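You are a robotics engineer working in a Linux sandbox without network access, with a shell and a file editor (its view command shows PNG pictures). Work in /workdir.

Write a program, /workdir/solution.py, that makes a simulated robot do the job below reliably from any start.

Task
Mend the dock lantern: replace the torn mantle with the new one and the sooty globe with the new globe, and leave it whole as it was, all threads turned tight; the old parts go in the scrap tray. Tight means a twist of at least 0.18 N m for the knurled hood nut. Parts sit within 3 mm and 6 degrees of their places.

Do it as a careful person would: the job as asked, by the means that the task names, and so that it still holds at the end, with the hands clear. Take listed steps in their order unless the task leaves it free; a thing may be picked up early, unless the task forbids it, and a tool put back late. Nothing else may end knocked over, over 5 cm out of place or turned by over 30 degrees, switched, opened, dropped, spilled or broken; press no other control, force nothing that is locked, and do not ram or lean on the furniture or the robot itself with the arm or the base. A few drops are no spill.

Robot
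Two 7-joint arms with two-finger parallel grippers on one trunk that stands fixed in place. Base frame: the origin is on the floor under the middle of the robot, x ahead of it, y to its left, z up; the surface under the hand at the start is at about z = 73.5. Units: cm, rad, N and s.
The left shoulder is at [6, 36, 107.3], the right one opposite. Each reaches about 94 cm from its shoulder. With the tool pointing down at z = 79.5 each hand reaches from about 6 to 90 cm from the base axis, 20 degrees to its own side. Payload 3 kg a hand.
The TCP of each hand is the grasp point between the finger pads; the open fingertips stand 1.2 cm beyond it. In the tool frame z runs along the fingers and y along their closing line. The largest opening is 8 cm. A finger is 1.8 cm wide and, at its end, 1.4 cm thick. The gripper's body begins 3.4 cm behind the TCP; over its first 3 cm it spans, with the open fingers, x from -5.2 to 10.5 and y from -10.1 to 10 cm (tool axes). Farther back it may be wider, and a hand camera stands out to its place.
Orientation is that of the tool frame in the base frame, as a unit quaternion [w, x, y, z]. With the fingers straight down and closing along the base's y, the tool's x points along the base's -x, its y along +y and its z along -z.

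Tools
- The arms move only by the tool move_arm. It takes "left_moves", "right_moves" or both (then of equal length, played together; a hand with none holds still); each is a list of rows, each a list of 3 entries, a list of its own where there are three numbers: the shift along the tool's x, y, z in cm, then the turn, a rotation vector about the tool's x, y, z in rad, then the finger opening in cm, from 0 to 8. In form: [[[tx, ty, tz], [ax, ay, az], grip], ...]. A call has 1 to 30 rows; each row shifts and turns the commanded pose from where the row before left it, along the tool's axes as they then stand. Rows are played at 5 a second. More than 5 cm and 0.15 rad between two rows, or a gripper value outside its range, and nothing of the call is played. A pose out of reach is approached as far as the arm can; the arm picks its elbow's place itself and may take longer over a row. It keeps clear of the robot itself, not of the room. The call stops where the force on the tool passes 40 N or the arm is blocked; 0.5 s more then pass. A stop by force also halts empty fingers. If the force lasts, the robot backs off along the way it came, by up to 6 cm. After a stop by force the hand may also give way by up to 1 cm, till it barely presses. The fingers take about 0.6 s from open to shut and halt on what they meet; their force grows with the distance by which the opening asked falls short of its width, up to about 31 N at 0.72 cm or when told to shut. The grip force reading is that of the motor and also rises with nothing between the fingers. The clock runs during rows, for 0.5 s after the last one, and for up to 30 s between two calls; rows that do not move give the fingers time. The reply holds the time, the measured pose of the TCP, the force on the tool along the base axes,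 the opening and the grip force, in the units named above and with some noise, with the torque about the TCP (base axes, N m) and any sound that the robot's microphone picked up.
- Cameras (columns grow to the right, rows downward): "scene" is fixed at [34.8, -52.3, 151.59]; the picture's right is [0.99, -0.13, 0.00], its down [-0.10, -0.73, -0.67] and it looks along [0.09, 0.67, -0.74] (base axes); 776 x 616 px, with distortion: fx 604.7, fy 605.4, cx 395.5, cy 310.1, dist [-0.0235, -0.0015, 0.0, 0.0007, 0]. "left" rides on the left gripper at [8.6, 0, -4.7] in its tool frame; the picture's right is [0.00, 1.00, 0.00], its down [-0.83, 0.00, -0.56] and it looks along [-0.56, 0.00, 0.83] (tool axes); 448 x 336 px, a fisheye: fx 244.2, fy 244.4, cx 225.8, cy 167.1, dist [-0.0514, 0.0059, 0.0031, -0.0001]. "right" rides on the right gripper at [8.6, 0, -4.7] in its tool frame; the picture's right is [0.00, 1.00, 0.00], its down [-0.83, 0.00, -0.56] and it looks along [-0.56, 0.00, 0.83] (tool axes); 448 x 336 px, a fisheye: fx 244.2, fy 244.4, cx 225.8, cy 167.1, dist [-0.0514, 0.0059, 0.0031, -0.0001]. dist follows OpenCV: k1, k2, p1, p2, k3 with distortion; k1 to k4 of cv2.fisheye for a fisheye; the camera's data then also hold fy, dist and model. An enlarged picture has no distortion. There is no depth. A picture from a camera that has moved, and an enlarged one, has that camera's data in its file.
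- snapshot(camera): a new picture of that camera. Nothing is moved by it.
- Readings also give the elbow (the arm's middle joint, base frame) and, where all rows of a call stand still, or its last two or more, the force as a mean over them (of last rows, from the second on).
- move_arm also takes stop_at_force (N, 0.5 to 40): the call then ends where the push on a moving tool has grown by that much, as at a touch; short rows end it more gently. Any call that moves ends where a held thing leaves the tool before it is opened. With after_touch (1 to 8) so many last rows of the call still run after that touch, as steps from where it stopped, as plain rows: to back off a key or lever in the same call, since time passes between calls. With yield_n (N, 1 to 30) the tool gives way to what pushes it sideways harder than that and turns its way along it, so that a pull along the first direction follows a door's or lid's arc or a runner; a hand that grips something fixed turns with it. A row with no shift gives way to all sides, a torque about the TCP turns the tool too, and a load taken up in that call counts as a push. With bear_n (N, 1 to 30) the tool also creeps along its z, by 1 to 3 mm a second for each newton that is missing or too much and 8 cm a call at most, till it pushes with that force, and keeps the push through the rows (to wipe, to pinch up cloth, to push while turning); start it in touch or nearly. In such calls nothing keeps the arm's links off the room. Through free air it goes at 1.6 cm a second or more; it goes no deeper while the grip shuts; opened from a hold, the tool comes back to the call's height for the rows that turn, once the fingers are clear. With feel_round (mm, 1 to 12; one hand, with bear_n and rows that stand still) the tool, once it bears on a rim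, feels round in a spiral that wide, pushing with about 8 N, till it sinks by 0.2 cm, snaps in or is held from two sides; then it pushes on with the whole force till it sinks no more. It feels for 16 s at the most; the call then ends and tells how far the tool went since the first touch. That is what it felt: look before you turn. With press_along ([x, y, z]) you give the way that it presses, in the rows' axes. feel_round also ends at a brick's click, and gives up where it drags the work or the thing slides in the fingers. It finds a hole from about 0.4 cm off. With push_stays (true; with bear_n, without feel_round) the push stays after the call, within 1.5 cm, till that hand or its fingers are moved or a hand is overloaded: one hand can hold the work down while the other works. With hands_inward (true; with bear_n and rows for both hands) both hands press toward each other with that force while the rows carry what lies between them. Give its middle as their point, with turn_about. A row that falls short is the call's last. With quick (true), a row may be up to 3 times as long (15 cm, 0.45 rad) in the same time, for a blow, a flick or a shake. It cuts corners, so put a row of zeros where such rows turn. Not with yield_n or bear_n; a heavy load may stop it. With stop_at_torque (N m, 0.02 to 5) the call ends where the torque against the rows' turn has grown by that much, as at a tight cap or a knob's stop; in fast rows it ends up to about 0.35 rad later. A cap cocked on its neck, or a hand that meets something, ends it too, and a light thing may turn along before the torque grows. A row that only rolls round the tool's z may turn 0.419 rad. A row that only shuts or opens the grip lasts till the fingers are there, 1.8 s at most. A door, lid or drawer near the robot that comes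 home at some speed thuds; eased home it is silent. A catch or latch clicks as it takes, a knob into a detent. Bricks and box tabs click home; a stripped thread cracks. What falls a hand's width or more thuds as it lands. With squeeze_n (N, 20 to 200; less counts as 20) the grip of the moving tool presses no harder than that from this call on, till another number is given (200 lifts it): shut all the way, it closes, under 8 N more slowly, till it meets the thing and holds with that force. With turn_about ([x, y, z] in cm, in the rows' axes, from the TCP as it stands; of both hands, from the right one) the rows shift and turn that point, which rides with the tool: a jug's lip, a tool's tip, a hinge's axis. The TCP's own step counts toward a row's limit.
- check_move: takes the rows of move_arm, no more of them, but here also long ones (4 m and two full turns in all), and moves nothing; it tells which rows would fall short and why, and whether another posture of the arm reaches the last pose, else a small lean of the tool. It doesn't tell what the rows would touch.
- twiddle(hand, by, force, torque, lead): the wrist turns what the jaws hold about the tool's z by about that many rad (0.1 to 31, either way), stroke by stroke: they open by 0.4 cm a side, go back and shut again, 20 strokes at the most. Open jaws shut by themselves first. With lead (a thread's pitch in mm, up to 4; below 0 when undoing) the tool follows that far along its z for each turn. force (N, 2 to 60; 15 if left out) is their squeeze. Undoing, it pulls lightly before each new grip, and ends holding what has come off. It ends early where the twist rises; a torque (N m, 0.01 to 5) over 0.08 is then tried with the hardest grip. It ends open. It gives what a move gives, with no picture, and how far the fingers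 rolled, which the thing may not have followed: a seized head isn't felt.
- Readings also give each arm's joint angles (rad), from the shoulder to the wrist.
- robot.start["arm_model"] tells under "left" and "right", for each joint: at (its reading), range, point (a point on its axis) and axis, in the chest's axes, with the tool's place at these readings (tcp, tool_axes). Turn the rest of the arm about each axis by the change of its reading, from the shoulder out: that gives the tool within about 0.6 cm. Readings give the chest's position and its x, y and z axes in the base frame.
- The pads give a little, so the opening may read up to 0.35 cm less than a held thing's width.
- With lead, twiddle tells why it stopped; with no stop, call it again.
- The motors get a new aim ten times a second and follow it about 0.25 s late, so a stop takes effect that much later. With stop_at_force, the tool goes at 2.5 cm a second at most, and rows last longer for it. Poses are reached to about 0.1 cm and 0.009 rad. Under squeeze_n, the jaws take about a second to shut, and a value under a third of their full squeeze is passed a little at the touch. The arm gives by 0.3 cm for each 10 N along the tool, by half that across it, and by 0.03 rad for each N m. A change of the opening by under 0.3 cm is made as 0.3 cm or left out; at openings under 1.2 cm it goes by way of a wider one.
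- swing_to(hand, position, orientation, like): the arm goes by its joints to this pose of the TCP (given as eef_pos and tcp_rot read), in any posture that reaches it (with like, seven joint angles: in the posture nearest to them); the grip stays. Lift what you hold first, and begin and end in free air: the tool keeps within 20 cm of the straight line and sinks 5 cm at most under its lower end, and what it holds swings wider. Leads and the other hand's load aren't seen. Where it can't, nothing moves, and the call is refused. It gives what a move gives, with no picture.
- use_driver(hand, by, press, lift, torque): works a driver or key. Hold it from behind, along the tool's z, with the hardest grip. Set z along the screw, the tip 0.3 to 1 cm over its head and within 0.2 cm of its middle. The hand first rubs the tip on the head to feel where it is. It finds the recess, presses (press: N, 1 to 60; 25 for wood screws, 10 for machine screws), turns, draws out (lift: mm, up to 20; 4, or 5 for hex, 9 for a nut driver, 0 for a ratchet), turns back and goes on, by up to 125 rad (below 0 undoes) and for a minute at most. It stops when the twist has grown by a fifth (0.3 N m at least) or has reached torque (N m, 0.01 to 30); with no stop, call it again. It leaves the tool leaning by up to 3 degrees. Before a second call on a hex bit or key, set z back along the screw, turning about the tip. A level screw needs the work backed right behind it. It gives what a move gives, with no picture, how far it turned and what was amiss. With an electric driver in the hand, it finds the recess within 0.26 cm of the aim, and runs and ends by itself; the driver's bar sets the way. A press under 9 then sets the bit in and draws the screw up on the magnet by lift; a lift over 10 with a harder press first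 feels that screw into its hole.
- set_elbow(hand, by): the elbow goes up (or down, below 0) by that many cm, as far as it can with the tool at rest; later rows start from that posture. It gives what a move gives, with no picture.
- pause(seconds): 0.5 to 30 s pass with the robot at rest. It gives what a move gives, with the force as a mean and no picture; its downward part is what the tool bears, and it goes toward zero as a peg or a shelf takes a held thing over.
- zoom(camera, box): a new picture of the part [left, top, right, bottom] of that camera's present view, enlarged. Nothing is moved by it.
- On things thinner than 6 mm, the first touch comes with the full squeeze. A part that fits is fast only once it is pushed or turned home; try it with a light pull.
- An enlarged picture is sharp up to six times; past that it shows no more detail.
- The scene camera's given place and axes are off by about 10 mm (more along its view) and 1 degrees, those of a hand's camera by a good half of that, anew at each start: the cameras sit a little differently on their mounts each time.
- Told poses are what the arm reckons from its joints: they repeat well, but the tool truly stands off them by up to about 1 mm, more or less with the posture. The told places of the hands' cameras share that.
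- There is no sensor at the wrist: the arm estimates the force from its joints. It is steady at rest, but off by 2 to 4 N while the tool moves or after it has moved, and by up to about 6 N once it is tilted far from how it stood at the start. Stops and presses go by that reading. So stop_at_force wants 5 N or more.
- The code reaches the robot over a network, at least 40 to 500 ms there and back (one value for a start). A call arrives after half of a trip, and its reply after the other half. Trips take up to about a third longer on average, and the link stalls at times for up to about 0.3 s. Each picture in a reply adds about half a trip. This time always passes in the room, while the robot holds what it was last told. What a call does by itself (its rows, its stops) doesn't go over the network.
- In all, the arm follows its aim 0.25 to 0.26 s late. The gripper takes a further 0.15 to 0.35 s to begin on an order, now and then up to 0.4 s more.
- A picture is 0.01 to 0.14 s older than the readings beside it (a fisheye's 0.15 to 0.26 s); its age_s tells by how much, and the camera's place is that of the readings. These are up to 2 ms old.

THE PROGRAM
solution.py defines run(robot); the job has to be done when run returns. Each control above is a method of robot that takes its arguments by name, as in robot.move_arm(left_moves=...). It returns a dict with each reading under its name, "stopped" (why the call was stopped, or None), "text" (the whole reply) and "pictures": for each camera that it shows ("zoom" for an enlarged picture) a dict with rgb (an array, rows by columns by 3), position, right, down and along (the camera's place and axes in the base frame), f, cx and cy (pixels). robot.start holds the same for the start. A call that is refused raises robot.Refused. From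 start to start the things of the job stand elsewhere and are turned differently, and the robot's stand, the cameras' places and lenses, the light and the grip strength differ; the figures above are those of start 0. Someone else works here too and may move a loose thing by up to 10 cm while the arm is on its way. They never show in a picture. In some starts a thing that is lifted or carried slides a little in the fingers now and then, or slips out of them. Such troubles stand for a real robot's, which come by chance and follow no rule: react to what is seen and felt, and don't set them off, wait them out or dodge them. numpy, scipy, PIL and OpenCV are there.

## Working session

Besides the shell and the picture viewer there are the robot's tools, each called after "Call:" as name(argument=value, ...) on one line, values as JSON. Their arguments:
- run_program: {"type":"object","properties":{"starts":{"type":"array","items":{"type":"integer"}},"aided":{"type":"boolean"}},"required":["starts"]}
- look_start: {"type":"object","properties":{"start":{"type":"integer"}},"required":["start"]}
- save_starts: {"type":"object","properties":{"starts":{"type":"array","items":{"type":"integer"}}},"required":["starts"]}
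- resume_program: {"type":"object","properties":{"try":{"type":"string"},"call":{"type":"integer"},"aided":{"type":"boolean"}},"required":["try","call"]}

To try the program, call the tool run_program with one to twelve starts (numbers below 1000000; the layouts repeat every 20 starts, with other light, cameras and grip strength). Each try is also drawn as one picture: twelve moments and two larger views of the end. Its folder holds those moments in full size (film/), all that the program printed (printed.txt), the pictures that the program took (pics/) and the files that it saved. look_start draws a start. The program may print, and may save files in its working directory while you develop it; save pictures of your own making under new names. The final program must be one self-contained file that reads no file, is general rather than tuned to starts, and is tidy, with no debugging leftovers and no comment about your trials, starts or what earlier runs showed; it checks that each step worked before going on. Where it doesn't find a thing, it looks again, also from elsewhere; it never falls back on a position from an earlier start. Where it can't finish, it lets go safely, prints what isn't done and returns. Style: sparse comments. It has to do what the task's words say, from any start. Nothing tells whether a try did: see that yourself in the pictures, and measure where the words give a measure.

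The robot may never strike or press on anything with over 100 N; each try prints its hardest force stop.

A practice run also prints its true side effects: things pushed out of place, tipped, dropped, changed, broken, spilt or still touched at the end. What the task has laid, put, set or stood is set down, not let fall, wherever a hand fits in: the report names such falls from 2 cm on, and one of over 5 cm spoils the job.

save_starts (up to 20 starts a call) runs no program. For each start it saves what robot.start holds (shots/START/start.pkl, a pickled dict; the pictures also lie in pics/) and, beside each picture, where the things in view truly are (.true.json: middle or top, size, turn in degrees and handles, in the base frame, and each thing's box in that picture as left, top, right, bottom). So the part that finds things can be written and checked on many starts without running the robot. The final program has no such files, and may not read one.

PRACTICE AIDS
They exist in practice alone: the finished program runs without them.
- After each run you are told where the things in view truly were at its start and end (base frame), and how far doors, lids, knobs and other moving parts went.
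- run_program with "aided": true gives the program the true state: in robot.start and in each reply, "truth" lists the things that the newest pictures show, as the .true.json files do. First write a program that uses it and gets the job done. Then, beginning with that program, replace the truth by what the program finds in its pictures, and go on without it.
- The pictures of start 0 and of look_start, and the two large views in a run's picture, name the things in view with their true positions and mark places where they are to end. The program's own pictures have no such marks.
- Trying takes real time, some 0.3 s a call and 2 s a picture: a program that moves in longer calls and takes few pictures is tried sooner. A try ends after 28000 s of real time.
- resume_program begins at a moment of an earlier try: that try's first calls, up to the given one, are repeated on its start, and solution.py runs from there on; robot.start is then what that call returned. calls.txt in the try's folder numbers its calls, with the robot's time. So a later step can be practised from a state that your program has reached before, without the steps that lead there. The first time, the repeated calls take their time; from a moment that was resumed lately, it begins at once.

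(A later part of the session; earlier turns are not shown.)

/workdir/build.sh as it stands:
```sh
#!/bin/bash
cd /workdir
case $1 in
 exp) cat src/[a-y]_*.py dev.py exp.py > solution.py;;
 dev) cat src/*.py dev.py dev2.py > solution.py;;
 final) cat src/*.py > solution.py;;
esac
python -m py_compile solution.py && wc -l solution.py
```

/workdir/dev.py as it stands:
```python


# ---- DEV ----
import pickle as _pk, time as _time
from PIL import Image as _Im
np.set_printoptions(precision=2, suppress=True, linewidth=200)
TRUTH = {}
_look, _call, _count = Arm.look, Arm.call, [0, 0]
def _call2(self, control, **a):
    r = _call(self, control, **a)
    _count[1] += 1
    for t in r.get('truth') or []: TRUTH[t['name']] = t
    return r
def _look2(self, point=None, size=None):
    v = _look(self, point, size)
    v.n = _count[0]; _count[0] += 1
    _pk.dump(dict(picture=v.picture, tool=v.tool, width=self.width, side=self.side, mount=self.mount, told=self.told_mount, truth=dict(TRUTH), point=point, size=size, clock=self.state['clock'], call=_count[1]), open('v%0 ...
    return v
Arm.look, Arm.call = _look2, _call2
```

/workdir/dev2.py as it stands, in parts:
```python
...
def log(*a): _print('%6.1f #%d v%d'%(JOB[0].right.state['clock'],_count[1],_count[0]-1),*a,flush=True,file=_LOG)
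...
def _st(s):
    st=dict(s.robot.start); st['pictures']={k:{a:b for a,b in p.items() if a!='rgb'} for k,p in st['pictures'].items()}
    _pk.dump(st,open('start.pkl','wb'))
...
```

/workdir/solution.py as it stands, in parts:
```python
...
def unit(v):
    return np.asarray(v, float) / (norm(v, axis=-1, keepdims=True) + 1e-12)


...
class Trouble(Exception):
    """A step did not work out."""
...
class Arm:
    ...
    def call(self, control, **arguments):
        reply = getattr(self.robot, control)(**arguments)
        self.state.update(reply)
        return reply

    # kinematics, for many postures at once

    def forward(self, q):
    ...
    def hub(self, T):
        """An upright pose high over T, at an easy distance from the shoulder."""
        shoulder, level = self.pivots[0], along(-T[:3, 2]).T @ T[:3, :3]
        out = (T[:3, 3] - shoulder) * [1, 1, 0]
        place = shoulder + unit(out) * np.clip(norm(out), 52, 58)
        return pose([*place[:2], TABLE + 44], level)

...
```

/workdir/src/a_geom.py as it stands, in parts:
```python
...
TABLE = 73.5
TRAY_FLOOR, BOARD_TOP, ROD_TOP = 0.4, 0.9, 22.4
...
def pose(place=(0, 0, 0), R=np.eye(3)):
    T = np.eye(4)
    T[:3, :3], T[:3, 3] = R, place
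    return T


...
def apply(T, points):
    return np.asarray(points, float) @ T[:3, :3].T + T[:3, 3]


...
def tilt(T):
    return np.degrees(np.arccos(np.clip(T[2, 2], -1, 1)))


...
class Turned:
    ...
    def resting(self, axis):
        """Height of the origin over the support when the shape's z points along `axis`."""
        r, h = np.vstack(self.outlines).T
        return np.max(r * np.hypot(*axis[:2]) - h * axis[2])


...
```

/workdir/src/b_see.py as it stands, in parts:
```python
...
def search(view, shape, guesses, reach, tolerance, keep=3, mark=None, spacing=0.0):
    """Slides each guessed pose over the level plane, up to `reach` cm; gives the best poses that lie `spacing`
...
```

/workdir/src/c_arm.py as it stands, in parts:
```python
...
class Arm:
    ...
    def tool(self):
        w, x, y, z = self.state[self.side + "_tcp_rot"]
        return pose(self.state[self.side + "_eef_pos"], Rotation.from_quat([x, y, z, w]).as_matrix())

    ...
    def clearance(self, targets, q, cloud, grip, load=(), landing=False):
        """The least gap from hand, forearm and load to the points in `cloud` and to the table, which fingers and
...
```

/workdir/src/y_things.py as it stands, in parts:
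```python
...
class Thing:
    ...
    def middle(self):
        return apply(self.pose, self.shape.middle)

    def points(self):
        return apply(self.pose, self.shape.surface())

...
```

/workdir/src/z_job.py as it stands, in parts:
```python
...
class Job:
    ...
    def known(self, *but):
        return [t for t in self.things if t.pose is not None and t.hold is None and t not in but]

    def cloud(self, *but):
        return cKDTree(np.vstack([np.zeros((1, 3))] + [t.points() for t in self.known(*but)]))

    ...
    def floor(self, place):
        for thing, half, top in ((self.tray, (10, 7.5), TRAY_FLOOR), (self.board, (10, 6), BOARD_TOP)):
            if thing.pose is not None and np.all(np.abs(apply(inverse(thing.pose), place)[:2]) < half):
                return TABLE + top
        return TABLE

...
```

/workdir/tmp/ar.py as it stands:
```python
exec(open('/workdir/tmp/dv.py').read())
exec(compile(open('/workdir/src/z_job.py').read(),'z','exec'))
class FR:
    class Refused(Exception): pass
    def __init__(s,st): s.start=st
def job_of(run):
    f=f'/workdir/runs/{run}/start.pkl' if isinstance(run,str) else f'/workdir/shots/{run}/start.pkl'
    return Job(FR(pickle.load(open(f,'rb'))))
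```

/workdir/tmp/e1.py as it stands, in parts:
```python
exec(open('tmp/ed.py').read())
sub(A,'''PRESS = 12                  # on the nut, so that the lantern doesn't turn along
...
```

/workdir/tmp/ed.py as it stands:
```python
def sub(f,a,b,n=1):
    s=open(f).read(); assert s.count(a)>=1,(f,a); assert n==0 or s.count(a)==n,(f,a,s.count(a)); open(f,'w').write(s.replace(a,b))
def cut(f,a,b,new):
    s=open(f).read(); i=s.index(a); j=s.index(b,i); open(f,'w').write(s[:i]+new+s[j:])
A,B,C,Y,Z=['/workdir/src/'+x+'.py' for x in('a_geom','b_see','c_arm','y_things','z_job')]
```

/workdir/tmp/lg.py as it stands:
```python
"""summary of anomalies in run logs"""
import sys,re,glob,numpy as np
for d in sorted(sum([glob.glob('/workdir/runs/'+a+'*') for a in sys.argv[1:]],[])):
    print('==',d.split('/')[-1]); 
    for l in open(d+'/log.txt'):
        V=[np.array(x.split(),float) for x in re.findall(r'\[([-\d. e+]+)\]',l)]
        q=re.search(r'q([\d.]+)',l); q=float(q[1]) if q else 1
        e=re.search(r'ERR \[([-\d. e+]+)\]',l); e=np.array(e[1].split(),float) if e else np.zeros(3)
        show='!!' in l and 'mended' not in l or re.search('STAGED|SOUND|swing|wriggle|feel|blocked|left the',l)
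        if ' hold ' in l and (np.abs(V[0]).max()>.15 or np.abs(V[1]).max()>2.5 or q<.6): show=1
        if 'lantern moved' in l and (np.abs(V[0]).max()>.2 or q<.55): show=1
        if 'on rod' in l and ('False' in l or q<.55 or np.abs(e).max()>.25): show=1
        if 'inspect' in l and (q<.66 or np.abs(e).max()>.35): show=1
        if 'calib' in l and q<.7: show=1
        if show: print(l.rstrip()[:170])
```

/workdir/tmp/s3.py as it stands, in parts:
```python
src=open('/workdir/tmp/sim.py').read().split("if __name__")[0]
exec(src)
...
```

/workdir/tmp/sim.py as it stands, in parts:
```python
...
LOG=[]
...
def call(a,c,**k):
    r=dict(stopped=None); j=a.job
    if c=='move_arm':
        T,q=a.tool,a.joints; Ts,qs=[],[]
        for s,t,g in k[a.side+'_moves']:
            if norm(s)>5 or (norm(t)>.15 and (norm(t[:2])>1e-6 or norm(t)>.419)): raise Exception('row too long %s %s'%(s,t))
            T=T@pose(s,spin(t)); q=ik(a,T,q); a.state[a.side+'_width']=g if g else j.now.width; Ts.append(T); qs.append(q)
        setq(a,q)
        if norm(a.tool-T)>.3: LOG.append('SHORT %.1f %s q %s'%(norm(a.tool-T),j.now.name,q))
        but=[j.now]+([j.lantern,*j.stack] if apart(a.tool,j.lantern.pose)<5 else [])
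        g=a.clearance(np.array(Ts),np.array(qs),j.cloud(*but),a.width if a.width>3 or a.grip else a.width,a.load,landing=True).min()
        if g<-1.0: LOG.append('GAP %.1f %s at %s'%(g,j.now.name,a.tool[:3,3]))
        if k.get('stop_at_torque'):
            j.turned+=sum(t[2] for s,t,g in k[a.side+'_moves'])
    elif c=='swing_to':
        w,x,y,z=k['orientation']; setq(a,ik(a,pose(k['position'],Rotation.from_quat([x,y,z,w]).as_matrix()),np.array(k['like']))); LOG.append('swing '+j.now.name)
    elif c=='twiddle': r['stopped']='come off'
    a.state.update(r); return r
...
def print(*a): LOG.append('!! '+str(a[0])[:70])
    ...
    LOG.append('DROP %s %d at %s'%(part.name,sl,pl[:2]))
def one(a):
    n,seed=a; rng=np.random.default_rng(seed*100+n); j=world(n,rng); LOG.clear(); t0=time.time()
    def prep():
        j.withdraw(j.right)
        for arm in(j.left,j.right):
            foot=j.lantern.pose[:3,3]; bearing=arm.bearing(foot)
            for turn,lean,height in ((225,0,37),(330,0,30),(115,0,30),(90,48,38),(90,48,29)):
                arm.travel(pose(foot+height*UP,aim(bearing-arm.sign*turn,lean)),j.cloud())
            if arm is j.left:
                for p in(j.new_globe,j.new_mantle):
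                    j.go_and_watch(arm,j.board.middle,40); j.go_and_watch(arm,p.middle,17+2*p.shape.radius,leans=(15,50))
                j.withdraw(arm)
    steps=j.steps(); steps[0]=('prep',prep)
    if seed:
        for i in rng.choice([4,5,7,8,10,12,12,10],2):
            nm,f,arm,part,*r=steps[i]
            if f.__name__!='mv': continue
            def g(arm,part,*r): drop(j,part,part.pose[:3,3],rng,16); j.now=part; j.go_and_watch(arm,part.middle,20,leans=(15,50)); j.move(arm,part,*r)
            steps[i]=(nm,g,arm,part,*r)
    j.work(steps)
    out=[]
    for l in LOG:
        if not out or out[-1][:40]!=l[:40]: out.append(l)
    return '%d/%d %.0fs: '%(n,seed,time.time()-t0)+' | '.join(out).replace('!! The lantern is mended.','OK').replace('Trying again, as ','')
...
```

Call:
run_program(starts=[30220,41221,52222,63223,74224,85225,96226,107227,118228,129229,140230,151231])

```text
start 30220: the program ran to its end; ended at 850 s after 482 calls; force stops 0; side effects: none; picture: runs/048_start30220/film.png
truly, at the start (base frame, cm): dock lantern middle [40.2, 14.7, 84.7], turned -100.0 degrees; new mantle middle [55.0, 41.9, 77.2], turned 49.0 degrees; new globe middle [45.4, 39.6, 78.4], turned 39.0 degrees; lantern hood middle [40.2, 14.7, 92.5], turned -100.0 degrees; knurled hood nut middle [40.2, 14.7, 95.7], turned -100.0 degrees; sooty globe middle [40.2, 14.7, 87.2], turned -100.0 degrees; dock scrap top [48.5, -11.6, 73.9], turned -65.0 degrees; lantern spares board middle [51.2, 38.0, 74.9], turned -77.0 degrees; scrap tray middle [48.5, -11.6, 75.0], turned -65.0 degrees; lantern leaflet middle [81.4, 17.6, 86.8], turned -84.0 degrees
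truly, at the end (base frame, cm): dock lantern middle [40.2, 14.9, 84.7], turned -101.0 degrees; new mantle middle [40.2, 14.8, 86.0], turned 3.0 degrees; new globe middle [40.2, 14.9, 87.2], turned 28.0 degrees; lantern hood middle [40.2, 14.9, 92.5], turned -149.0 degrees; knurled hood nut middle [40.2, 14.9, 95.7], turned -97.0 degrees; torn mantle middle [46.6, -7.7, 76.7], turned 51.0 degrees; sooty globe middle [50.1, -15.8, 77.9], turned -141.0 degrees; dock scrap top [48.5, -11.6, 73.9], turned -65.0 degrees; lantern spares board middle [51.2, 38.0, 74.9], turned -77.0 degrees
850 The lantern is mended.

start 41221: the program ran to its end; ended at 952 s after 505 calls; force stops 0; side effects: none; picture: runs/048_start41221/film.png
truly, at the start (base frame, cm): dock lantern middle [49.7, -0.1, 84.7], turned -79.0 degrees; new mantle middle [73.3, 16.1, 75.0], turned 58.0 degrees; new globe middle [54.7, 33.8, 78.2], turned -8.0 degrees; lantern hood middle [49.8, -0.1, 92.5], turned -79.0 degrees; knurled hood nut middle [49.8, -0.1, 95.7], turned -79.0 degrees; sooty globe middle [49.8, -0.1, 87.2], turned -79.0 degrees; dock scrap top [64.4, -26.8, 73.9], turned -100.0 degrees; scrap tray middle [64.4, -26.8, 75.0], turned -100.0 degrees
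truly, at the end (base frame, cm): dock lantern middle [49.9, 0.0, 84.7], turned -79.0 degrees; new mantle middle [49.9, -0.1, 86.0], turned 30.0 degrees; new globe middle [49.8, -0.1, 87.2], turned -38.0 degrees; lantern hood middle [49.9, 0.0, 92.5], turned 150.0 degrees; knurled hood nut middle [49.9, 0.0, 95.7], turned 95.0 degrees; torn mantle middle [64.8, -22.5, 76.7], turned 18.0 degrees; sooty globe middle [62.8, -30.8, 77.9], turned -80.0 degrees; dock scrap top [64.4, -26.8, 73.9], turned -100.0 degrees
952 The lantern is mended.

start 52222: the program ran to its end; ended at 879 s after 480 calls; force stops 0; side effects: none; picture: runs/048_start52222/film.png
truly, at the start (base frame, cm): dock lantern middle [41.0, 4.5, 84.7], turned -86.0 degrees; new mantle middle [41.7, 27.5, 77.2], turned 12.0 degrees; new globe middle [45.4, 35.1, 78.4], turned 62.0 degrees; lantern hood middle [41.0, 4.4, 92.5], turned -86.0 degrees; knurled hood nut middle [41.0, 4.4, 95.7], turned -86.0 degrees; sooty globe middle [41.0, 4.4, 87.2], turned -86.0 degrees; dock scrap top [46.3, -18.8, 73.9], turned -99.0 degrees; lantern spares board middle [46.8, 32.6, 74.9], turned -116.0 degrees; lantern leaflet middle [75.7, 18.9, 86.8], turned -88.0 degrees; scrap tray middle [46.3, -18.8, 75.0], turned -99.0 degrees
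truly, at the end (base frame, cm): dock lantern middle [41.1, 4.8, 84.7], turned -89.0 degrees; new mantle middle [41.0, 4.8, 86.0], turned -16.0 degrees; new globe middle [41.1, 4.7, 87.2], turned 77.0 degrees; lantern hood middle [41.0, 4.8, 92.5], turned -130.0 degrees; knurled hood nut middle [41.1, 4.8, 95.7], turned -126.0 degrees; torn mantle middle [46.6, -14.7, 76.7], turned -35.0 degrees; sooty globe middle [45.3, -22.9, 77.9], turned -112.0 degrees; dock scrap top [46.3, -18.8, 73.9], turned -99.0 degrees; lantern spares board middle [46.8, 32.6, 74.9], turned -116.0 degrees
879 The lantern is mended.

start 63223: the program ran to its end; ended at 978 s after 513 calls; force stops 0; side effects: none; picture: runs/048_start63223/film.png
truly, at the start (base frame, cm): dock lantern middle [54.0, 11.5, 84.7], turned -90.0 degrees; new mantle middle [44.1, 27.3, 75.0], turned 100.0 degrees; new globe middle [52.7, 41.0, 78.4], turned -139.0 degrees; lantern hood middle [54.0, 11.5, 92.5], turned -90.0 degrees; knurled hood nut middle [54.0, 11.5, 95.7], turned -90.0 degrees; sooty globe middle [54.0, 11.5, 87.2], turned -90.0 degrees; dock scrap top [52.9, -14.8, 73.9], turned -79.0 degrees; lantern spares board middle [56.2, 36.4, 74.9], turned -78.0 degrees; scrap tray middle [52.9, -14.8, 75.0], turned -79.0 degrees; lantern leaflet middle [88.1, 22.8, 86.8], turned -89.0 degrees
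truly, at the end (base frame, cm): dock lantern middle [53.9, 11.8, 84.7], turned -87.0 degrees; new mantle middle [53.9, 11.6, 86.0], turned 143.0 degrees; new globe middle [53.9, 11.6, 87.2], turned -136.0 degrees; lantern hood middle [53.9, 11.7, 92.5], turned -157.0 degrees; knurled hood nut middle [53.9, 11.7, 95.7], turned -38.0 degrees; torn mantle middle [51.7, -10.4, 76.7], turned 50.0 degrees; sooty globe middle [53.3, -19.0, 77.9], turned -100.0 degrees; dock scrap top [52.9, -14.8, 73.9], turned -79.0 degrees; lantern spares board middle [56.2, 36.4, 74.9], turned -78.0 degrees
978 The lantern is mended.

start 74224: the program ran to its end; ended at 990 s after 493 calls; force stops 0; side effects: none; picture: runs/048_start74224/film.png
truly, at the start (base frame, cm): dock lantern middle [49.6, 4.2, 84.7], turned -83.0 degrees; new mantle middle [62.7, 26.4, 77.2], turned 35.0 degrees; new globe middle [52.6, 34.3, 78.4], turned 53.0 degrees; lantern hood middle [49.6, 4.2, 92.5], turned -83.0 degrees; knurled hood nut middle [49.6, 4.2, 95.7], turned -83.0 degrees; sooty globe middle [49.6, 4.2, 87.2], turned -83.0 degrees; dock scrap top [60.3, -22.0, 73.9], turned -63.0 degrees; scrap tray middle [60.3, -22.0, 75.0], turned -63.0 degrees
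truly, at the end (base frame, cm): dock lantern middle [49.7, 4.5, 84.7], turned -86.0 degrees; new mantle middle [49.7, 4.5, 86.0], turned 12.0 degrees; new globe middle [49.8, 4.5, 87.2], turned 0.0 degrees; lantern hood middle [49.7, 4.5, 92.5], turned -111.0 degrees; knurled hood nut middle [49.7, 4.5, 95.7], turned -33.0 degrees; torn mantle middle [57.8, -18.2, 76.7], turned 86.0 degrees; sooty globe middle [61.8, -25.8, 77.9], turned -134.0 degrees; dock scrap top [60.3, -22.0, 73.9], turned -63.0 degrees
989 The lantern is mended.

start 85225: the program ran to its end; ended at 1010 s after 489 calls; force stops 0; side effects: none; picture: runs/048_start85225/film.png
truly, at the start (base frame, cm): dock lantern middle [39.1, 12.2, 84.7], turned -100.0 degrees; new mantle middle [52.8, 26.0, 77.2], turned -103.0 degrees; new globe middle [51.4, 43.6, 78.0], turned -179.0 degrees; lantern hood middle [39.1, 12.2, 92.5], turned -100.0 degrees; knurled hood nut middle [39.1, 12.2, 95.7], turned -100.0 degrees; sooty globe middle [39.1, 12.2, 87.2], turned -100.0 degrees; dock scrap top [49.4, -19.7, 73.9], turned -81.0 degrees; lantern spares board middle [54.1, 31.8, 74.9], turned -103.0 degrees; scrap tray middle [49.4, -19.7, 75.0], turned -81.0 degrees
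truly, at the end (base frame, cm): dock lantern middle [38.9, 12.4, 84.7], turned -100.0 degrees; new mantle middle [38.9, 12.3, 86.0], turned -131.0 degrees; new globe middle [38.9, 12.3, 87.2], turned 162.0 degrees; lantern hood middle [38.9, 12.3, 92.5], turned 173.0 degrees; knurled hood nut middle [38.9, 12.3, 95.7], turned 84.0 degrees; torn mantle middle [48.5, -15.6, 76.7], turned 20.0 degrees; sooty globe middle [50.0, -24.0, 77.9], turned -111.0 degrees; dock scrap top [49.4, -19.7, 73.9], turned -81.0 degrees
1010 The lantern is mended.

start 96226: the program ran to its end; ended at 901 s after 507 calls; force stops 0; side effects: none; picture: runs/048_start96226/film.png
truly, at the start (base frame, cm): dock lantern middle [30.6, 3.0, 84.7], turned -87.0 degrees; new mantle middle [43.0, 24.1, 77.2], turned 174.0 degrees; new globe middle [47.0, 33.4, 78.1], turned -66.0 degrees; lantern hood middle [30.6, 2.9, 92.5], turned -87.0 degrees; knurled hood nut middle [30.6, 2.9, 95.7], turned -87.0 degrees; sooty globe middle [30.6, 2.9, 87.2], turned -87.0 degrees; dock scrap top [39.5, -29.9, 73.9], turned -73.0 degrees; lantern leaflet middle [73.6, 5.1, 86.8], turned -93.0 degrees; lantern spares board middle [39.2, 26.2, 74.9], turned -107.0 degrees
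truly, at the end (base frame, cm): dock lantern middle [30.6, 3.2, 84.7], turned -86.0 degrees; new mantle middle [30.6, 3.1, 86.0], turned -171.0 degrees; new globe middle [30.5, 3.1, 87.2], turned -65.0 degrees; lantern hood middle [30.6, 3.1, 92.5], turned -178.0 degrees; knurled hood nut middle [30.6, 3.1, 95.7], turned -67.0 degrees; torn mantle middle [37.9, -25.7, 76.7], turned -56.0 degrees; sooty globe middle [40.4, -34.0, 77.9], turned -116.0 degrees; dock scrap top [39.5, -29.9, 73.9], turned -73.0 degrees; scrap tray middle [39.5, -29.9, 75.0], turned -73.0 degrees
901 The lantern is mended.

start 107227: the program ran to its end; ended at 981 s after 457 calls; force stops 0; side effects: none; picture: runs/048_start107227/film.png
truly, at the start (base frame, cm): dock lantern middle [31.2, -4.3, 84.7], turned -100.0 degrees; new mantle middle [47.9, 14.6, 77.2], turned 110.0 degrees; new globe middle [40.0, 32.7, 78.2], turned 141.0 degrees; lantern hood middle [31.2, -4.4, 92.5], turned -100.0 degrees; knurled hood nut middle [31.2, -4.4, 95.7], turned -100.0 degrees; sooty globe middle [31.2, -4.4, 87.2], turned -100.0 degrees; dock scrap top [36.9, -30.2, 73.9], turned -55.0 degrees; lantern spares board middle [42.8, 22.4, 74.9], turned -90.0 degrees; scrap tray middle [36.9, -30.2, 75.0], turned -55.0 degrees; lantern leaflet middle [74.1, -4.6, 86.8], turned -79.0 degrees
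truly, at the end (base frame, cm): dock lantern middle [31.2, -4.1, 84.7], turned -102.0 degrees; new mantle middle [31.3, -4.1, 86.0], turned 77.0 degrees; new globe middle [31.2, -4.1, 87.2], turned 129.0 degrees; lantern hood middle [31.3, -4.1, 92.5], turned -84.0 degrees; knurled hood nut middle [31.2, -4.1, 95.7], turned -132.0 degrees; torn mantle middle [34.2, -26.9, 76.7], turned -70.0 degrees; sooty globe middle [39.1, -33.8, 77.9], turned -121.0 degrees; dock scrap top [36.9, -30.2, 73.9], turned -55.0 degrees; scrap tray middle [36.9, -30.2, 75.0], turned -55.0 degrees
582 Trying again, as the burner head is not where it was.
610 Trying again, as the burner head is not where it was.
981 The lantern is mended.

start 118228: the program ran to its end; ended at 813 s after 458 calls; force stops 0; side effects: none; picture: runs/048_start118228/film.png
truly, at the start (base frame, cm): dock lantern middle [56.8, 5.1, 84.7], turned -97.0 degrees; new mantle middle [57.7, 27.1, 77.2], turned -72.0 degrees; new globe middle [66.3, 43.4, 78.4], turned 7.0 degrees; lantern hood middle [56.8, 5.0, 92.5], turned -97.0 degrees; knurled hood nut middle [56.8, 5.0, 95.7], turned -97.0 degrees; sooty globe middle [56.8, 5.0, 87.2], turned -97.0 degrees; dock scrap top [64.9, -22.1, 73.9], turned -120.0 degrees
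truly, at the end (base frame, cm): dock lantern middle [56.9, 5.3, 84.7], turned -100.0 degrees; new mantle middle [56.9, 5.3, 86.0], turned -76.0 degrees; new globe middle [57.0, 5.2, 87.2], turned -18.0 degrees; lantern hood middle [56.9, 5.3, 92.5], turned -140.0 degrees; knurled hood nut middle [56.9, 5.3, 95.7], turned 39.0 degrees; torn mantle middle [66.7, -18.4, 76.7], turned 4.0 degrees; sooty globe middle [62.3, -25.8, 77.9], turned -106.0 degrees; dock scrap top [64.9, -22.1, 73.9], turned -120.0 degrees
813 The lantern is mended.

start 129229: the program ran to its end; ended at 886 s after 477 calls; force stops 0; side effects: none; picture: runs/048_start129229/film.png
truly, at the start (base frame, cm): dock lantern middle [42.7, 1.1, 84.7], turned -92.0 degrees; new mantle middle [49.6, 17.0, 77.2], turned 72.0 degrees; new globe middle [46.9, 36.3, 78.4], turned -100.0 degrees; lantern hood middle [42.7, 1.1, 92.5], turned -92.0 degrees; knurled hood nut middle [42.7, 1.1, 95.7], turned -92.0 degrees; sooty globe middle [42.7, 1.1, 87.2], turned -92.0 degrees; dock scrap top [39.3, -29.2, 73.9], turned -107.0 degrees; scrap tray middle [39.3, -29.2, 75.0], turned -107.0 degrees; lantern spares board middle [48.0, 26.6, 74.9], turned -76.0 degrees
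truly, at the end (base frame, cm): dock lantern middle [42.8, 1.3, 84.7], turned -94.0 degrees; new mantle middle [42.7, 1.3, 86.0], turned 60.0 degrees; new globe middle [42.8, 1.2, 87.2], turned -103.0 degrees; lantern hood middle [42.7, 1.3, 92.5], turned -73.0 degrees; knurled hood nut middle [42.8, 1.3, 95.7], turned -137.0 degrees; torn mantle middle [40.2, -25.4, 76.7], turned -10.0 degrees; sooty globe middle [37.5, -33.6, 77.9], turned -72.0 degrees; dock scrap top [39.3, -29.2, 73.9], turned -107.0 degrees; scrap tray middle [39.3, -29.2, 75.0], turned -107.0 degrees
886 The lantern is mended.

start 140230: the program ran to its end; ended at 1032 s after 525 calls; force stops 0; side effects: none; picture: runs/048_start140230/film.png
truly, at the start (base frame, cm): dock lantern middle [39.5, -2.4, 84.7], turned -113.0 degrees; new mantle middle [52.0, 14.2, 77.2], turned 81.0 degrees; new globe middle [51.5, 22.6, 78.4], turned -171.0 degrees; lantern hood middle [39.5, -2.5, 92.5], turned -113.0 degrees; knurled hood nut middle [39.5, -2.5, 95.7], turned -113.0 degrees; sooty globe middle [39.5, -2.5, 87.2], turned -113.0 degrees; dock scrap top [53.9, -39.2, 73.9], turned -97.0 degrees; scrap tray middle [53.9, -39.2, 75.0], turned -97.0 degrees; lantern spares board middle [54.7, 17.4, 74.9], turned -86.0 degrees
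truly, at the end (base frame, cm): dock lantern middle [39.6, -2.3, 84.7], turned -113.0 degrees; new mantle middle [39.6, -2.3, 86.0], turned 66.0 degrees; new globe middle [39.6, -2.4, 87.2], turned 158.0 degrees; lantern hood middle [39.6, -2.3, 92.5], turned -48.0 degrees; knurled hood nut middle [39.6, -2.4, 95.7], turned 113.0 degrees; torn mantle middle [54.0, -35.4, 76.7], turned -115.0 degrees; sooty globe middle [52.9, -43.3, 77.9], turned -72.0 degrees; dock scrap top [53.9, -39.2, 73.9], turned -97.0 degrees; scrap tray middle [53.9, -39.2, 75.0], turned -97.0 degrees
663 Trying again, as the hood did not come up in the fingers.
714 Trying again, as the right arm was stopped: stopped in row 11 (right hand): the held thing left the tool; the commanded pose is now the measured one.
1032 The lantern is mended.

start 151231: the program ran to its end; ended at 928 s after 533 calls; force stops 0; side effects: none; picture: runs/048_start151231/film.png
truly, at the start (base frame, cm): dock lantern middle [42.5, 9.6, 84.7], turned -72.0 degrees; new mantle middle [48.3, 35.2, 77.2], turned 119.0 degrees; new globe middle [47.4, 47.7, 78.2], turned 3.0 degrees; lantern hood middle [42.5, 9.5, 92.5], turned -72.0 degrees; knurled hood nut middle [42.5, 9.5, 95.7], turned -72.0 degrees; sooty globe middle [42.5, 9.5, 87.2], turned -72.0 degrees; dock scrap top [42.1, -12.9, 73.9], turned -69.0 degrees; lantern spares board middle [46.7, 38.4, 74.9], turned -122.0 degrees; scrap tray middle [42.1, -12.9, 75.0], turned -69.0 degrees; lantern leaflet middle [77.2, 17.2, 86.8], turned -87.0 degrees
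truly, at the end (base frame, cm): dock lantern middle [42.5, 9.9, 84.7], turned -74.0 degrees; new mantle middle [42.5, 9.7, 86.0], turned 118.0 degrees; new globe middle [42.6, 9.8, 87.2], turned -9.0 degrees; lantern hood middle [42.5, 9.8, 92.5], turned -141.0 degrees; knurled hood nut middle [42.5, 9.8, 95.7], turned -96.0 degrees; torn mantle middle [40.1, -8.9, 76.7], turned 108.0 degrees; sooty globe middle [43.2, -17.0, 77.9], turned -82.0 degrees; dock scrap top [42.1, -12.9, 73.9], turned -69.0 degrees; lantern spares board middle [46.7, 38.4, 74.9], turned -122.0 degrees
541 Trying again, as the burner head did not come up in the fingers.
928 The lantern is mended.
```

```bash
cd /workdir; python tmp/lg.py 048 | cut -c1-170; for d in runs/048*; do echo -n "$d "; grep twiddle $d/log.txt | cut -c30-75; sed -n '/MOVE hood nut screw_on/,$p' $d/log.txt | grep twist | awk '{s+=$6; if($7=="True") printf "%.1f/%s ", s,$6} END{printf "total %.1f\n", s}'; done; sed -n '/MOVE burner head fit_on/,/closed/p' runs/048_start107227/log.txt | cut -c1-150
```

```text
== 048_start107227
 582.0 #273 v54   inspect burner head None q0.13
 582.0 #273 v54 !! Trying again, as the burner head is not where it was.
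 609.5 #281 v57 !! Trying again, as the burner head is not where it was.
 973.2 #455 v75   lantern moved [0.   0.24 0.  ] [0.53 0.53 0.11] q0.53
== 048_start118228
 806.4 #456 v73   lantern moved [-0.02  0.23  0.  ] [0.56 0.56 0.34] q0.56
== 048_start129229
== 048_start140230
 663.1 #336 v61     touch [ 76.59 -42.1   81.87] [0.8, 1.2, -1.1] d): the held thing left the tool; the comm
 663.1 #336 v61 !! Trying again, as the hood did not come up in the fingers.
 713.5 #359 v66    SOUND heard: thud
 713.5 #359 v66     move_arm  [ 76.33 -42.21  96.92]  stopped in row 11 (right hand): the held thing left the tool; the commanded pose is now the measured one
 713.5 #359 v66 !! Trying again, as the right arm was stopped: stopped in row 11 (right hand): the held thing left the tool; the commanded pose is now the measured one.
1024.8 #523 v80   lantern moved [0.09 0.11 0.  ] [0.52 0.52 0.37] q0.52
== 048_start151231
 541.3 #307 v55     touch [54.1   0.17 80.09] [1.8, -0.3, 0.8] d): the held thing left the tool; the comm
 541.3 #307 v55 !! Trying again, as the burner head did not come up in the fingers.
 921.5 #531 v80   lantern moved [-0.03  0.21  0.  ] [0.55 0.55 0.36] q0.55
== 048_start30220
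 310.6 #166 v28   hold burner head w 3.09 d [ 0.03  0.01 -0.16] [ 0.02  0.17 -0.  ] q0.91  0.4
== 048_start41221
 486.1 #252 v46   hold new mantle w 2.01 d [ 0.04  0.   -0.24] [ 0.05 -1.    0.  ] q0.72  101.1
== 048_start52222
 254.8 #133 v22   lantern moved [ 0.21 -0.08 -0.  ] [0.65 0.65 0.6 ] q0.65
 272.5 #144 v23   hold hood w 4.77 d [ 0.17 -0.01 -0.05] [-0.12  0.08  0.  ] q0.78  0.1
 610.3 #334 v58     move_arm wriggle [41.22  4.33 94.26]  None
 872.6 #478 v71   lantern moved [-0.11  0.25 -0.  ] [0.6  0.6  0.34] q0.60
== 048_start63223
 465.5 #230 v41     swing_to  [ 56.46  23.4  117.52]  None
 492.5 #247 v44   hold new mantle w 2.0 d [ 0.    0.04 -0.55] [-0.42  0.03  0.  ] q0.63  99.4
 777.5 #403 v75     move_arm wriggle [53.89 11.5  97.01]  None
 971.5 #511 v76   lantern moved [-0.17  0.22  0.  ] [0.55 0.55 0.34] q0.55
== 048_start74224
 982.5 #491 v71   lantern moved [-0.   0.3  0. ] [0.57 0.57 0.34] q0.57
== 048_start85225
 542.7 #254 v46     move_arm wriggle [39.29 12.3  93.18]  None
 575.1 #272 v50   hold new globe w 0.47 d [-0.13 -0.16 -0.  ] [-0.6  -0.06 -0.  ] q0.79  8.8
 605.8 #286 v52     move_arm wriggle [40.7   8.7  90.61]  None
 643.5 #305 v58   lantern moved [-0.22 -0.01 -0.  ] [0.75 0.75 0.77] q0.77
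== 048_start96226
 485.3 #261 v46     move_arm wriggle [30.59  2.81 89.02]  None
 579.9 #317 v58     move_arm wriggle [30.52  2.97 94.89]  None
 679.8 #379 v70     move_arm wriggle [30.68  3.09 96.93]  None
runs/048_start107227 [31.3  -4.29 97.45] -3.491 it has come off its
18.8/2.08 38.0/2.91 38.9/0.33 39.4/0.01 total 39.9
runs/048_start118228 [56.84  5.23 97.53] -3.84 it has come off its 
37.8/1.31 38.5/0.23 39.0/0.00 total 39.6
runs/048_start129229 [42.73  1.12 97.43] -3.316 it has come off its
38.1/1.64 38.6/0.02 39.1/0.01 total 39.7
runs/048_start140230 [39.54 -2.53 97.4 ] -3.316 it has come off its
36.5/0.11 37.7/0.62 38.5/0.31 39.1/0.01 total 39.6
runs/048_start151231 [42.48  9.66 97.56] -4.014 it has come off its
12.4/4.05 15.1/1.92 15.5/0.40 37.9/1.97 38.9/0.43 39.5/0.03 total 40.0
runs/048_start30220 [40.2  14.77 97.65] -3.84 it has come off its 
5.6/1.43 37.9/0.40 38.5/0.12 39.1/0.07 total 39.6
runs/048_start41221 [49.85  0.02 97.46] -3.491 it has come off its
38.0/1.51 38.5/0.02 39.1/0.03 total 39.6
runs/048_start52222 [41.04  4.44 97.5 ] -4.014 it has come off its
38.0/1.59 38.7/0.13 39.2/0.02 total 39.8
runs/048_start63223 [54.01 11.57 97.5 ] -3.84 it has come off its 
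37.8/1.33 38.3/0.01 38.9/0.00 39.4/0.01 total 39.9
runs/048_start74224 [49.65  4.22 97.1 ] -4.992 None
8.1/3.94 38.4/1.40 39.0/0.07 39.6/0.12 total 40.1
runs/048_start85225 [39.03 12.2  97.54] -4.014 it has come off its
27.3/2.25 27.4/0.07 27.9/0.46 38.1/2.33 38.7/0.01 39.2/0.02 total 39.8
runs/048_start96226 [30.59  3.03 97.57] -3.316 it has come off its
8.8/0.39 22.7/0.63 35.2/0.42 38.1/1.58 38.7/0.02 39.2/0.02 total 39.8
 577.5 #271 v53 MOVE burner head fit_on
 582.0 #273 v54   inspect burner head None q0.13
 582.0 #273 v54 !! Trying again, as the burner head is not where it was.
 596.4 #275 v54  find burner head [45.84 -9.28 74.54]
 604.6 #279 v56   inspect burner head [55.39 -8.83 74.17] tilt 14.4 q0.97
 609.5 #281 v57   inspect burner head [55.09 -8.73 74.58] tilt 0.0 q0.90
 609.5 #281 v57 !! Trying again, as the burner head is not where it was.
 631.4 #286 v58   inspect burner head [55.09 -8.81 74.59] tilt 0.0 q0.86
 636.0 #289 v59   inspect burner head [55.08 -8.8  74.59] tilt 0.0 q0.86
 647.0 #296 v59  closed burner head 3.08 32.3 hd 60 lean 40 [0.03 0.69 0.48 2.06 2.25 0.17 0.2 ]
```

```bash
cd /workdir && cat > tmp/pk.py <<'EOF'
import glob,re,numpy as np,sys
for d in sorted(sum([glob.glob('/workdir/runs/'+a+'*') for a in sys.argv[1:]],[]),key=lambda d:int(d.split('start')[1])%20):
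    L=open(d+'/log.txt').read().split('MOVE sooty')[0].split('\n'); out=[]
    for l in L:
        m=re.search(r'let go (.*?) \[([-\d. ]+)\]',l)
        if m:
            p=np.array(m[2].split(),float)
            if p[2]<80: out.append('%s (%.0f,%.0f) r%.0f'%(m[1],p[0],p[1],np.hypot(p[0]-6,p[1]+36)))
    lan=re.search(r'lantern \[([-\d. ]+)\]',open(d+'/log.txt').read())[1].split()
    print(int(d.split('start')[1])%20,lan[:2],' | '.join(out))
EOF
python tmp/pk.py 047 048
```

```text
0 ['39.66', '15.11'] hood nut (61,4) r68 | hood (74,-19) r70 | burner head (56,14) r71
1 ['50.26', '-1.'] hood nut (73,-8) r73 | hood (73,4) r78 | burner head (63,-7) r64
2 ['41.06', '4.39'] hood nut (64,-14) r62 | hood (80,-17) r76 | burner head (63,-26) r58
3 ['54.45', '11.69'] hood nut (70,-6) r71 | hood (78,-19) r74 | burner head (64,2) r69
4 ['50.55', '4.08'] hood nut (72,-8) r71 | hood (82,-29) r76 | burner head (66,4) r72
5 ['38.9', '12.05'] hood nut (48,-0) r55 | hood (60,4) r67 | burner head (69,-26) r64
6 ['30.06', '2.3'] hood nut (51,-11) r52 | hood (63,-30) r57 | burner head (47,2) r56
7 ['31.43', '-4.6'] hood nut (56,-15) r54 | hood (62,-41) r57 | burner head (46,-9) r48
8 ['57.05', '4.46'] hood nut (55,-9) r56 | hood (77,-6) r77 | burner head (83,-28) r78
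9 ['43.54', '1.33'] hood nut (60,-16) r58 | hood (63,-31) r58 | burner head (57,-4) r61
10 ['39.4', '-3.52'] hood nut (57,-19) r54 | hood (77,-42) r71 | burner head (54,-7) r56
10 ['38.64', '-2.83'] hood nut (61,-15) r59 | hood (77,-42) r71 | burner head (47,-17) r45
11 ['42.7', '9.53'] hood nut (59,-7) r60 | hood (69,-19) r65 | burner head (57,5) r65
11 ['42.26', '9.87'] hood nut (59,-7) r60 | hood (71,-18) r67 | burner head (54,0) r60
12 ['52.21', '9.55'] hood nut (80,-17) r76 | hood (67,4) r73 | burner head (86,-26) r81
13 ['42.09', '-10.83'] hood nut (71,-24) r66 | hood (77,-39) r71 | burner head (58,-11) r58
14 ['35.98', '-6.29'] hood nut (65,-30) r59 | hood (76,-38) r70 | burner head (61,-39) r55
15 ['46.49', '0.72'] hood nut (66,-14) r64 | hood (71,1) r74 | burner head (56,-11) r55
16 ['45.48', '-0.03'] hood nut (76,-24) r71 | hood (81,-33) r75 | burner head (63,-1) r67
17 ['44.34', '3.67'] hood nut (67,-9) r66 | hood (80,-27) r75 | burner head (61,2) r66
18 ['52.3', '17.58'] hood nut (59,1) r65 | hood (81,-22) r77 | burner head (65,10) r75
19 ['45.53', '-6.61'] hood nut (69,-33) r63 | hood (66,-16) r63 | burner head (60,-3) r63
```

```bash
cd /workdir && export OMP_NUM_THREADS=1 OPENBLAS_NUM_THREADS=1; python - <<'EOF'
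s=open('tmp/sim.py').read()
s=s.replace("def one(a):","""def shove(j,part,near,rng,reach):
    T=part.pose; sl=tilt(T); br=np.arctan2(T[1,2],T[0,2])
    for _ in range(200):
        a=rng.uniform(0,6.3); pl=np.r_[part.middle[:2]*0+apply(T,part.shape.middle)[:2]+rng.uniform(7,10)*np.array([np.cos(a),np.sin(a)]),TABLE]
        part.pose=part.resting(pl,j.floor(pl),sl if sl>35 else 0,br)
        if j.cloud(part,j.board).query(part.points())[0].min()>1.5 and j.floor(pl)!=TABLE+TRAY_FLOOR: break
    LOG.append('SHOVE %s %d at %s'%(part.name,sl,pl[:2]))
import os
if os.environ.get('SHOVE'): drop=shove
def one(a):""")
s=s.replace("for i in rng.choice([4,5,7,8,10,12,12,10],2):","for i in (rng.choice([7,8,10,11,12],3,False) if os.environ.get('SHOVE') else rng.choice([4,5,7,8,10,12,12,10],2)):")
open('tmp/sim.py','w').write(s)
EOF
SHOVE=1 timeout 575 python tmp/sim.py 1 2 3 > tmp/simS.txt; grep -c "OK$" tmp/simS.txt; wc -l < tmp/simS.txt; grep -v "OK$" tmp/simS.txt | cut -c1-520;  grep "OK$" tmp/simS.txt | grep -E 'GAP|SHORT|!!' | cut -c1-420
```

```text
57
60
3/1 6s: SHOVE new mantle 99 at [50.35 32.08] | !! there is no room to take the new mantle. | !! Stopped, as there is no room to take the new mantle. Not done: fitting
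14/1 7s: SHOVE new mantle 0 at [38.66 23.6 ] | !! there is no room to take the new mantle. | !! Stopped, as there is no room to take the new mantle. Not done: fitting
12/2 7s: SHOVE new mantle 99 at [53.55 37.7 ] | !! there is no room to take the new mantle. | !! Stopped, as there is no room to take the new mantle. Not done: fitting
0/1 11s: SHOVE new mantle 0 at [62.74 37.18] | GAP -1.8 new mantle at [62.56 37.28 79.4 ] | GAP -1.8 new mantle at [62.57 37.28 79.4 ] | SHOVE new globe 0 at [49.03 48.86] | SHOVE burner head 0 at [54.23 22.87] | OK
8/1 16s: SHOVE new mantle 0 at [65.19 30.98] | SHORT 21.5 burner head q [-2.46 -0.48  2.86  2.44  1.12 -0.51  2.08] | SHORT 34.0 burner head q [-2.86 -0.39  2.86  0.76  2.86 -0.58 -0.45] | swing burner head | SHOVE hood 0 at [77.31  3.1 ] | SHOVE hood nut 0 at [ 86.11 -32.68] | OK
19/1 11s: SHOVE new globe 10 at [61.29 28.6 ] | SHOVE burner head 0 at [ 68.53 -10.79] | GAP -3.2 burner head at [ 68.53 -10.79  75.75] | GAP -1.9 burner head at [ 68.53 -10.79  80.75] | SHOVE hood 0 at [ 89.75 -38.13] | OK
8/3 16s: SHOVE new mantle 0 at [66.33 31.43] | SHOVE new globe 0 at [67.8 34.2] | SHORT 21.5 burner head q [-2.46 -0.48  2.86  2.44  1.12 -0.51  2.08] | SHORT 34.0 burner head q [-2.86 -0.39  2.86  0.76  2.86 -0.58 -0.45] | swing burner head | SHOVE hood 0 at [75.47  1.64] | OK
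11/3 10s: SHOVE new mantle 0 at [51.22 25.67] | SHOVE burner head 0 at [63.57  8.33] | GAP -2.1 burner head at [63.57  8.33 75.75] | GAP -1.6 burner head at [63.57  8.33 80.75] | SHOVE hood nut 0 at [66.2  -2.99] | OK
13/3 11s: SHOVE new mantle 0 at [47.84 10.27] | SHOVE hood 0 at [ 92.83 -36.48] | SHORT 2.0 hood q [-0.04  1.03 -0.    0.48  0.    1.62  1.7 ] | swing hood | SHOVE hood nut 0 at [ 69.61 -43.92] | OK
```

```bash
cd /workdir && export OMP_NUM_THREADS=1 OPENBLAS_NUM_THREADS=1; python - <<'EOF'
s=open('tmp/sim.py').read()
s=s.replace("""        if g<-1.0: LOG.append('GAP %.1f %s at %s'%(g,j.now.name,a.tool[:3,3]))""","""        if g<-1.0:
            who=[t.name for t in j.known(*but) if a.clearance(np.array(Ts),np.array(qs),cKDTree(t.points()),a.width,a.load,landing=True).min()<-1]
            LOG.append('GAP %.1f %s at %s w %.1f load %d with %s'%(g,j.now.name,a.tool[:3,3],a.width,len(a.load),[(t.name,t.pose[:2,3].round(1).tolist()) for t in j.things if t.name in who]))""")
open('tmp/sim.py','w').write(s)
EOF
SHOVE=1 timeout 575 python tmp/sim.py 0/1 19/1 11/3 | cut -c1-700
```

```text
0/1 12s: SHOVE new mantle 0 at [62.74 37.18] | GAP -1.8 new mantle at [62.56 37.28 79.4 ] w 3.8 load 0 with [('new globe', [45.4, 39.6])] | GAP -1.8 new mantle at [62.57 37.28 79.4 ] w 2.1 load 0 with [('new globe', [45.4, 39.6])] | SHOVE new globe 0 at [49.03 48.86] | SHOVE burner head 0 at [54.23 22.87] | OK
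19/1 12s: SHOVE new globe 10 at [61.29 28.6 ] | SHOVE burner head 0 at [ 68.53 -10.79] | GAP -3.2 burner head at [ 68.53 -10.79  75.75] w 3.7 load 0 with [('sooty globe', [50.9, -27.3])] | GAP -1.9 burner head at [ 68.53 -10.79  80.75] w 3.0 load 95 with [('sooty globe', [50.9, -27.3])] | SHOVE hood 0 at [ 89.75 -38.13] | OK
11/3 10s: SHOVE new mantle 0 at [51.22 25.67] | SHOVE burner head 0 at [63.57  8.33] | GAP -2.1 burner head at [63.57  8.33 75.75] w 3.7 load 0 with [('sooty globe', [40.6, -8.9])] | GAP -1.6 burner head at [63.57  8.33 80.75] w 3.0 load 95 with [('sooty globe', [40.6, -8.9])] | SHOVE hood nut 0 at [66.2  -2.99] | OK
```

```bash
cd /workdir && python - <<'EOF'
exec(open('tmp/ed.py').read())
sub(C,"""        reply = getattr(self.robot, control)(**arguments)
        self.state.update(reply)
""","""        try:
            reply = getattr(self.robot, control)(**arguments)
        except self.robot.Refused as refusal:
            raise Trouble(f"{control} was refused ({refusal})") from refusal
        self.state.update(reply)
""")
cut(C,"""        try:
            self.call("swing_to\"""","    def raise_elbow","""        self.call("swing_to", hand=self.side, position=hub[:3, 3].tolist(), orientation=[w, x, y, z],
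                  like=q[0].tolist())

""")
sub(Z,"except (Trouble, self.robot.Refused) as trouble:","except Trouble as trouble:",2)
sub(Z,"        self.robot = robot\n        self.right, self.left","        self.right, self.left")
sub(C,"""            centre = whole["f"] * angle * (1 + whole["dist"][0] * angle ** 2) * unit(local[:2]) + [whole["cx"],
                                                                                                   whole["cy"]]
""","""            radius = whole["f"] * angle * (1 + whole["dist"][0] * angle ** 2)
            centre = radius * unit(local[:2]) + [whole["cx"], whole["cy"]]
""")
EOF
grep -n "self.robot\|s\.robot" src/*.py dev*.py | cut -c1-140; sed -i 's/st=dict(s.robot.start)/st=dict(s.right.robot.start)/' dev2.py dev.py; awk 'length>120' src/*.py; ./build.sh final; python -m pyflakes solution.py 2>&1 | head; grep -n "#" solution.py | cut -c1-150
```

```text
src/c_arm.py:22:        self.robot, self.side, self.state = robot, side, state
src/c_arm.py:58:            reply = getattr(self.robot, control)(**arguments)
src/c_arm.py:59:        except self.robot.Refused as refusal:
src/c_arm.py:249:            whole = self.robot.start["pictures"][self.side]
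dev2.py:34:    st=dict(s.robot.start); st['pictures']={k:{a:b for a,b in p.items() if a!='rgb'} for k,p in st['pictures'].items()}
1513 solution.py
python3.13: No module named pyflakes
12:LEAD = 0.125 / (2 * np.pi)       # the nut's travel for each radian
13:THREAD = 0.8                     # the nut's travel from its seat to the thread's end
14:TIGHT = 0.25                     # N m
15:PRESS, FIRM_PRESS = 12, 19       # on the nut, so that the lantern doesn't turn along
16:ROLL, CREEP = 0.418, 0.055       # the roll of one row: on a free nut and on a tight one
17:FREE_PACE, LOAD_PACE = 4.5, 2.0  # the shift of one row
18:UPSET = 35                       # degrees of tilt from which a part has to be stood up
19:MARGIN = 15                      # how far from the things of the job a part is looked for
24:# ---- geometry: a pose is a 4 x 4 matrix ----
90:# ---- shapes ----
201:# ---- seeing ----
203:# Slices of a finger with some margin: tool z, half its width, inner and outer face.
439:# ---- moving ----
449:# Spheres that cover the hand: tool x, y, z and radius.
469:        self.missed = []  # tool poses at which something went wrong
500:    # kinematics, for many postures at once
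552:    # motion
703:# ---- the things ----
848:# ---- the job ----
868:    # the room as known
947:    # finding things
1097:    # taking parts
1175:        arm.pace = LOAD_PACE if tilt(part.pose) < UPSET else 0.4 * LOAD_PACE  # let fall, a lying part rolls far
1204:    # putting parts
1321:    # the nut
1407:    # the whole
```

```bash
cd /workdir && wc -l solution.py && python -c "import ast;ast.parse(open('solution.py').read())" && grep -n "open(\|pickle\|truth\|imwrite" solution.py | head; head -40 solution.py
```

```text
1513 solution.py
"""Mends the dock lantern: new mantle and globe on, old ones in the scrap tray. Units: cm, N, rad."""
from copy import copy

import cv2
import numpy as np
from scipy.optimize import least_squares
from scipy.spatial import cKDTree
from scipy.spatial.transform import Rotation

TABLE = 73.5
TRAY_FLOOR, BOARD_TOP, ROD_TOP = 0.4, 0.9, 22.4
LEAD = 0.125 / (2 * np.pi)       # the nut's travel for each radian
THREAD = 0.8                     # the nut's travel from its seat to the thread's end
TIGHT = 0.25                     # N m
PRESS, FIRM_PRESS = 12, 19       # on the nut, so that the lantern doesn't turn along
ROLL, CREEP = 0.418, 0.055       # the roll of one row: on a free nut and on a tight one
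FREE_PACE, LOAD_PACE = 4.5, 2.0  # the shift of one row
UPSET = 35                       # degrees of tilt from which a part has to be stood up
MARGIN = 15                      # how far from the things of the job a part is looked for
UP = np.array([0.0, 0.0, 1.0])
norm = np.linalg.norm


# ---- geometry: a pose is a 4 x 4 matrix ----

def unit(v):
    return np.asarray(v, float) / (norm(v, axis=-1, keepdims=True) + 1e-12)


def spin(vector):
    return Rotation.from_rotvec(vector).as_matrix()


def rotvec(R):
    return Rotation.from_matrix(R).as_rotvec()


def pose(place=(0, 0, 0), R=np.eye(3)):
    T = np.eye(4)
    T[:3, :3], T[:3, 3] = R, place
```

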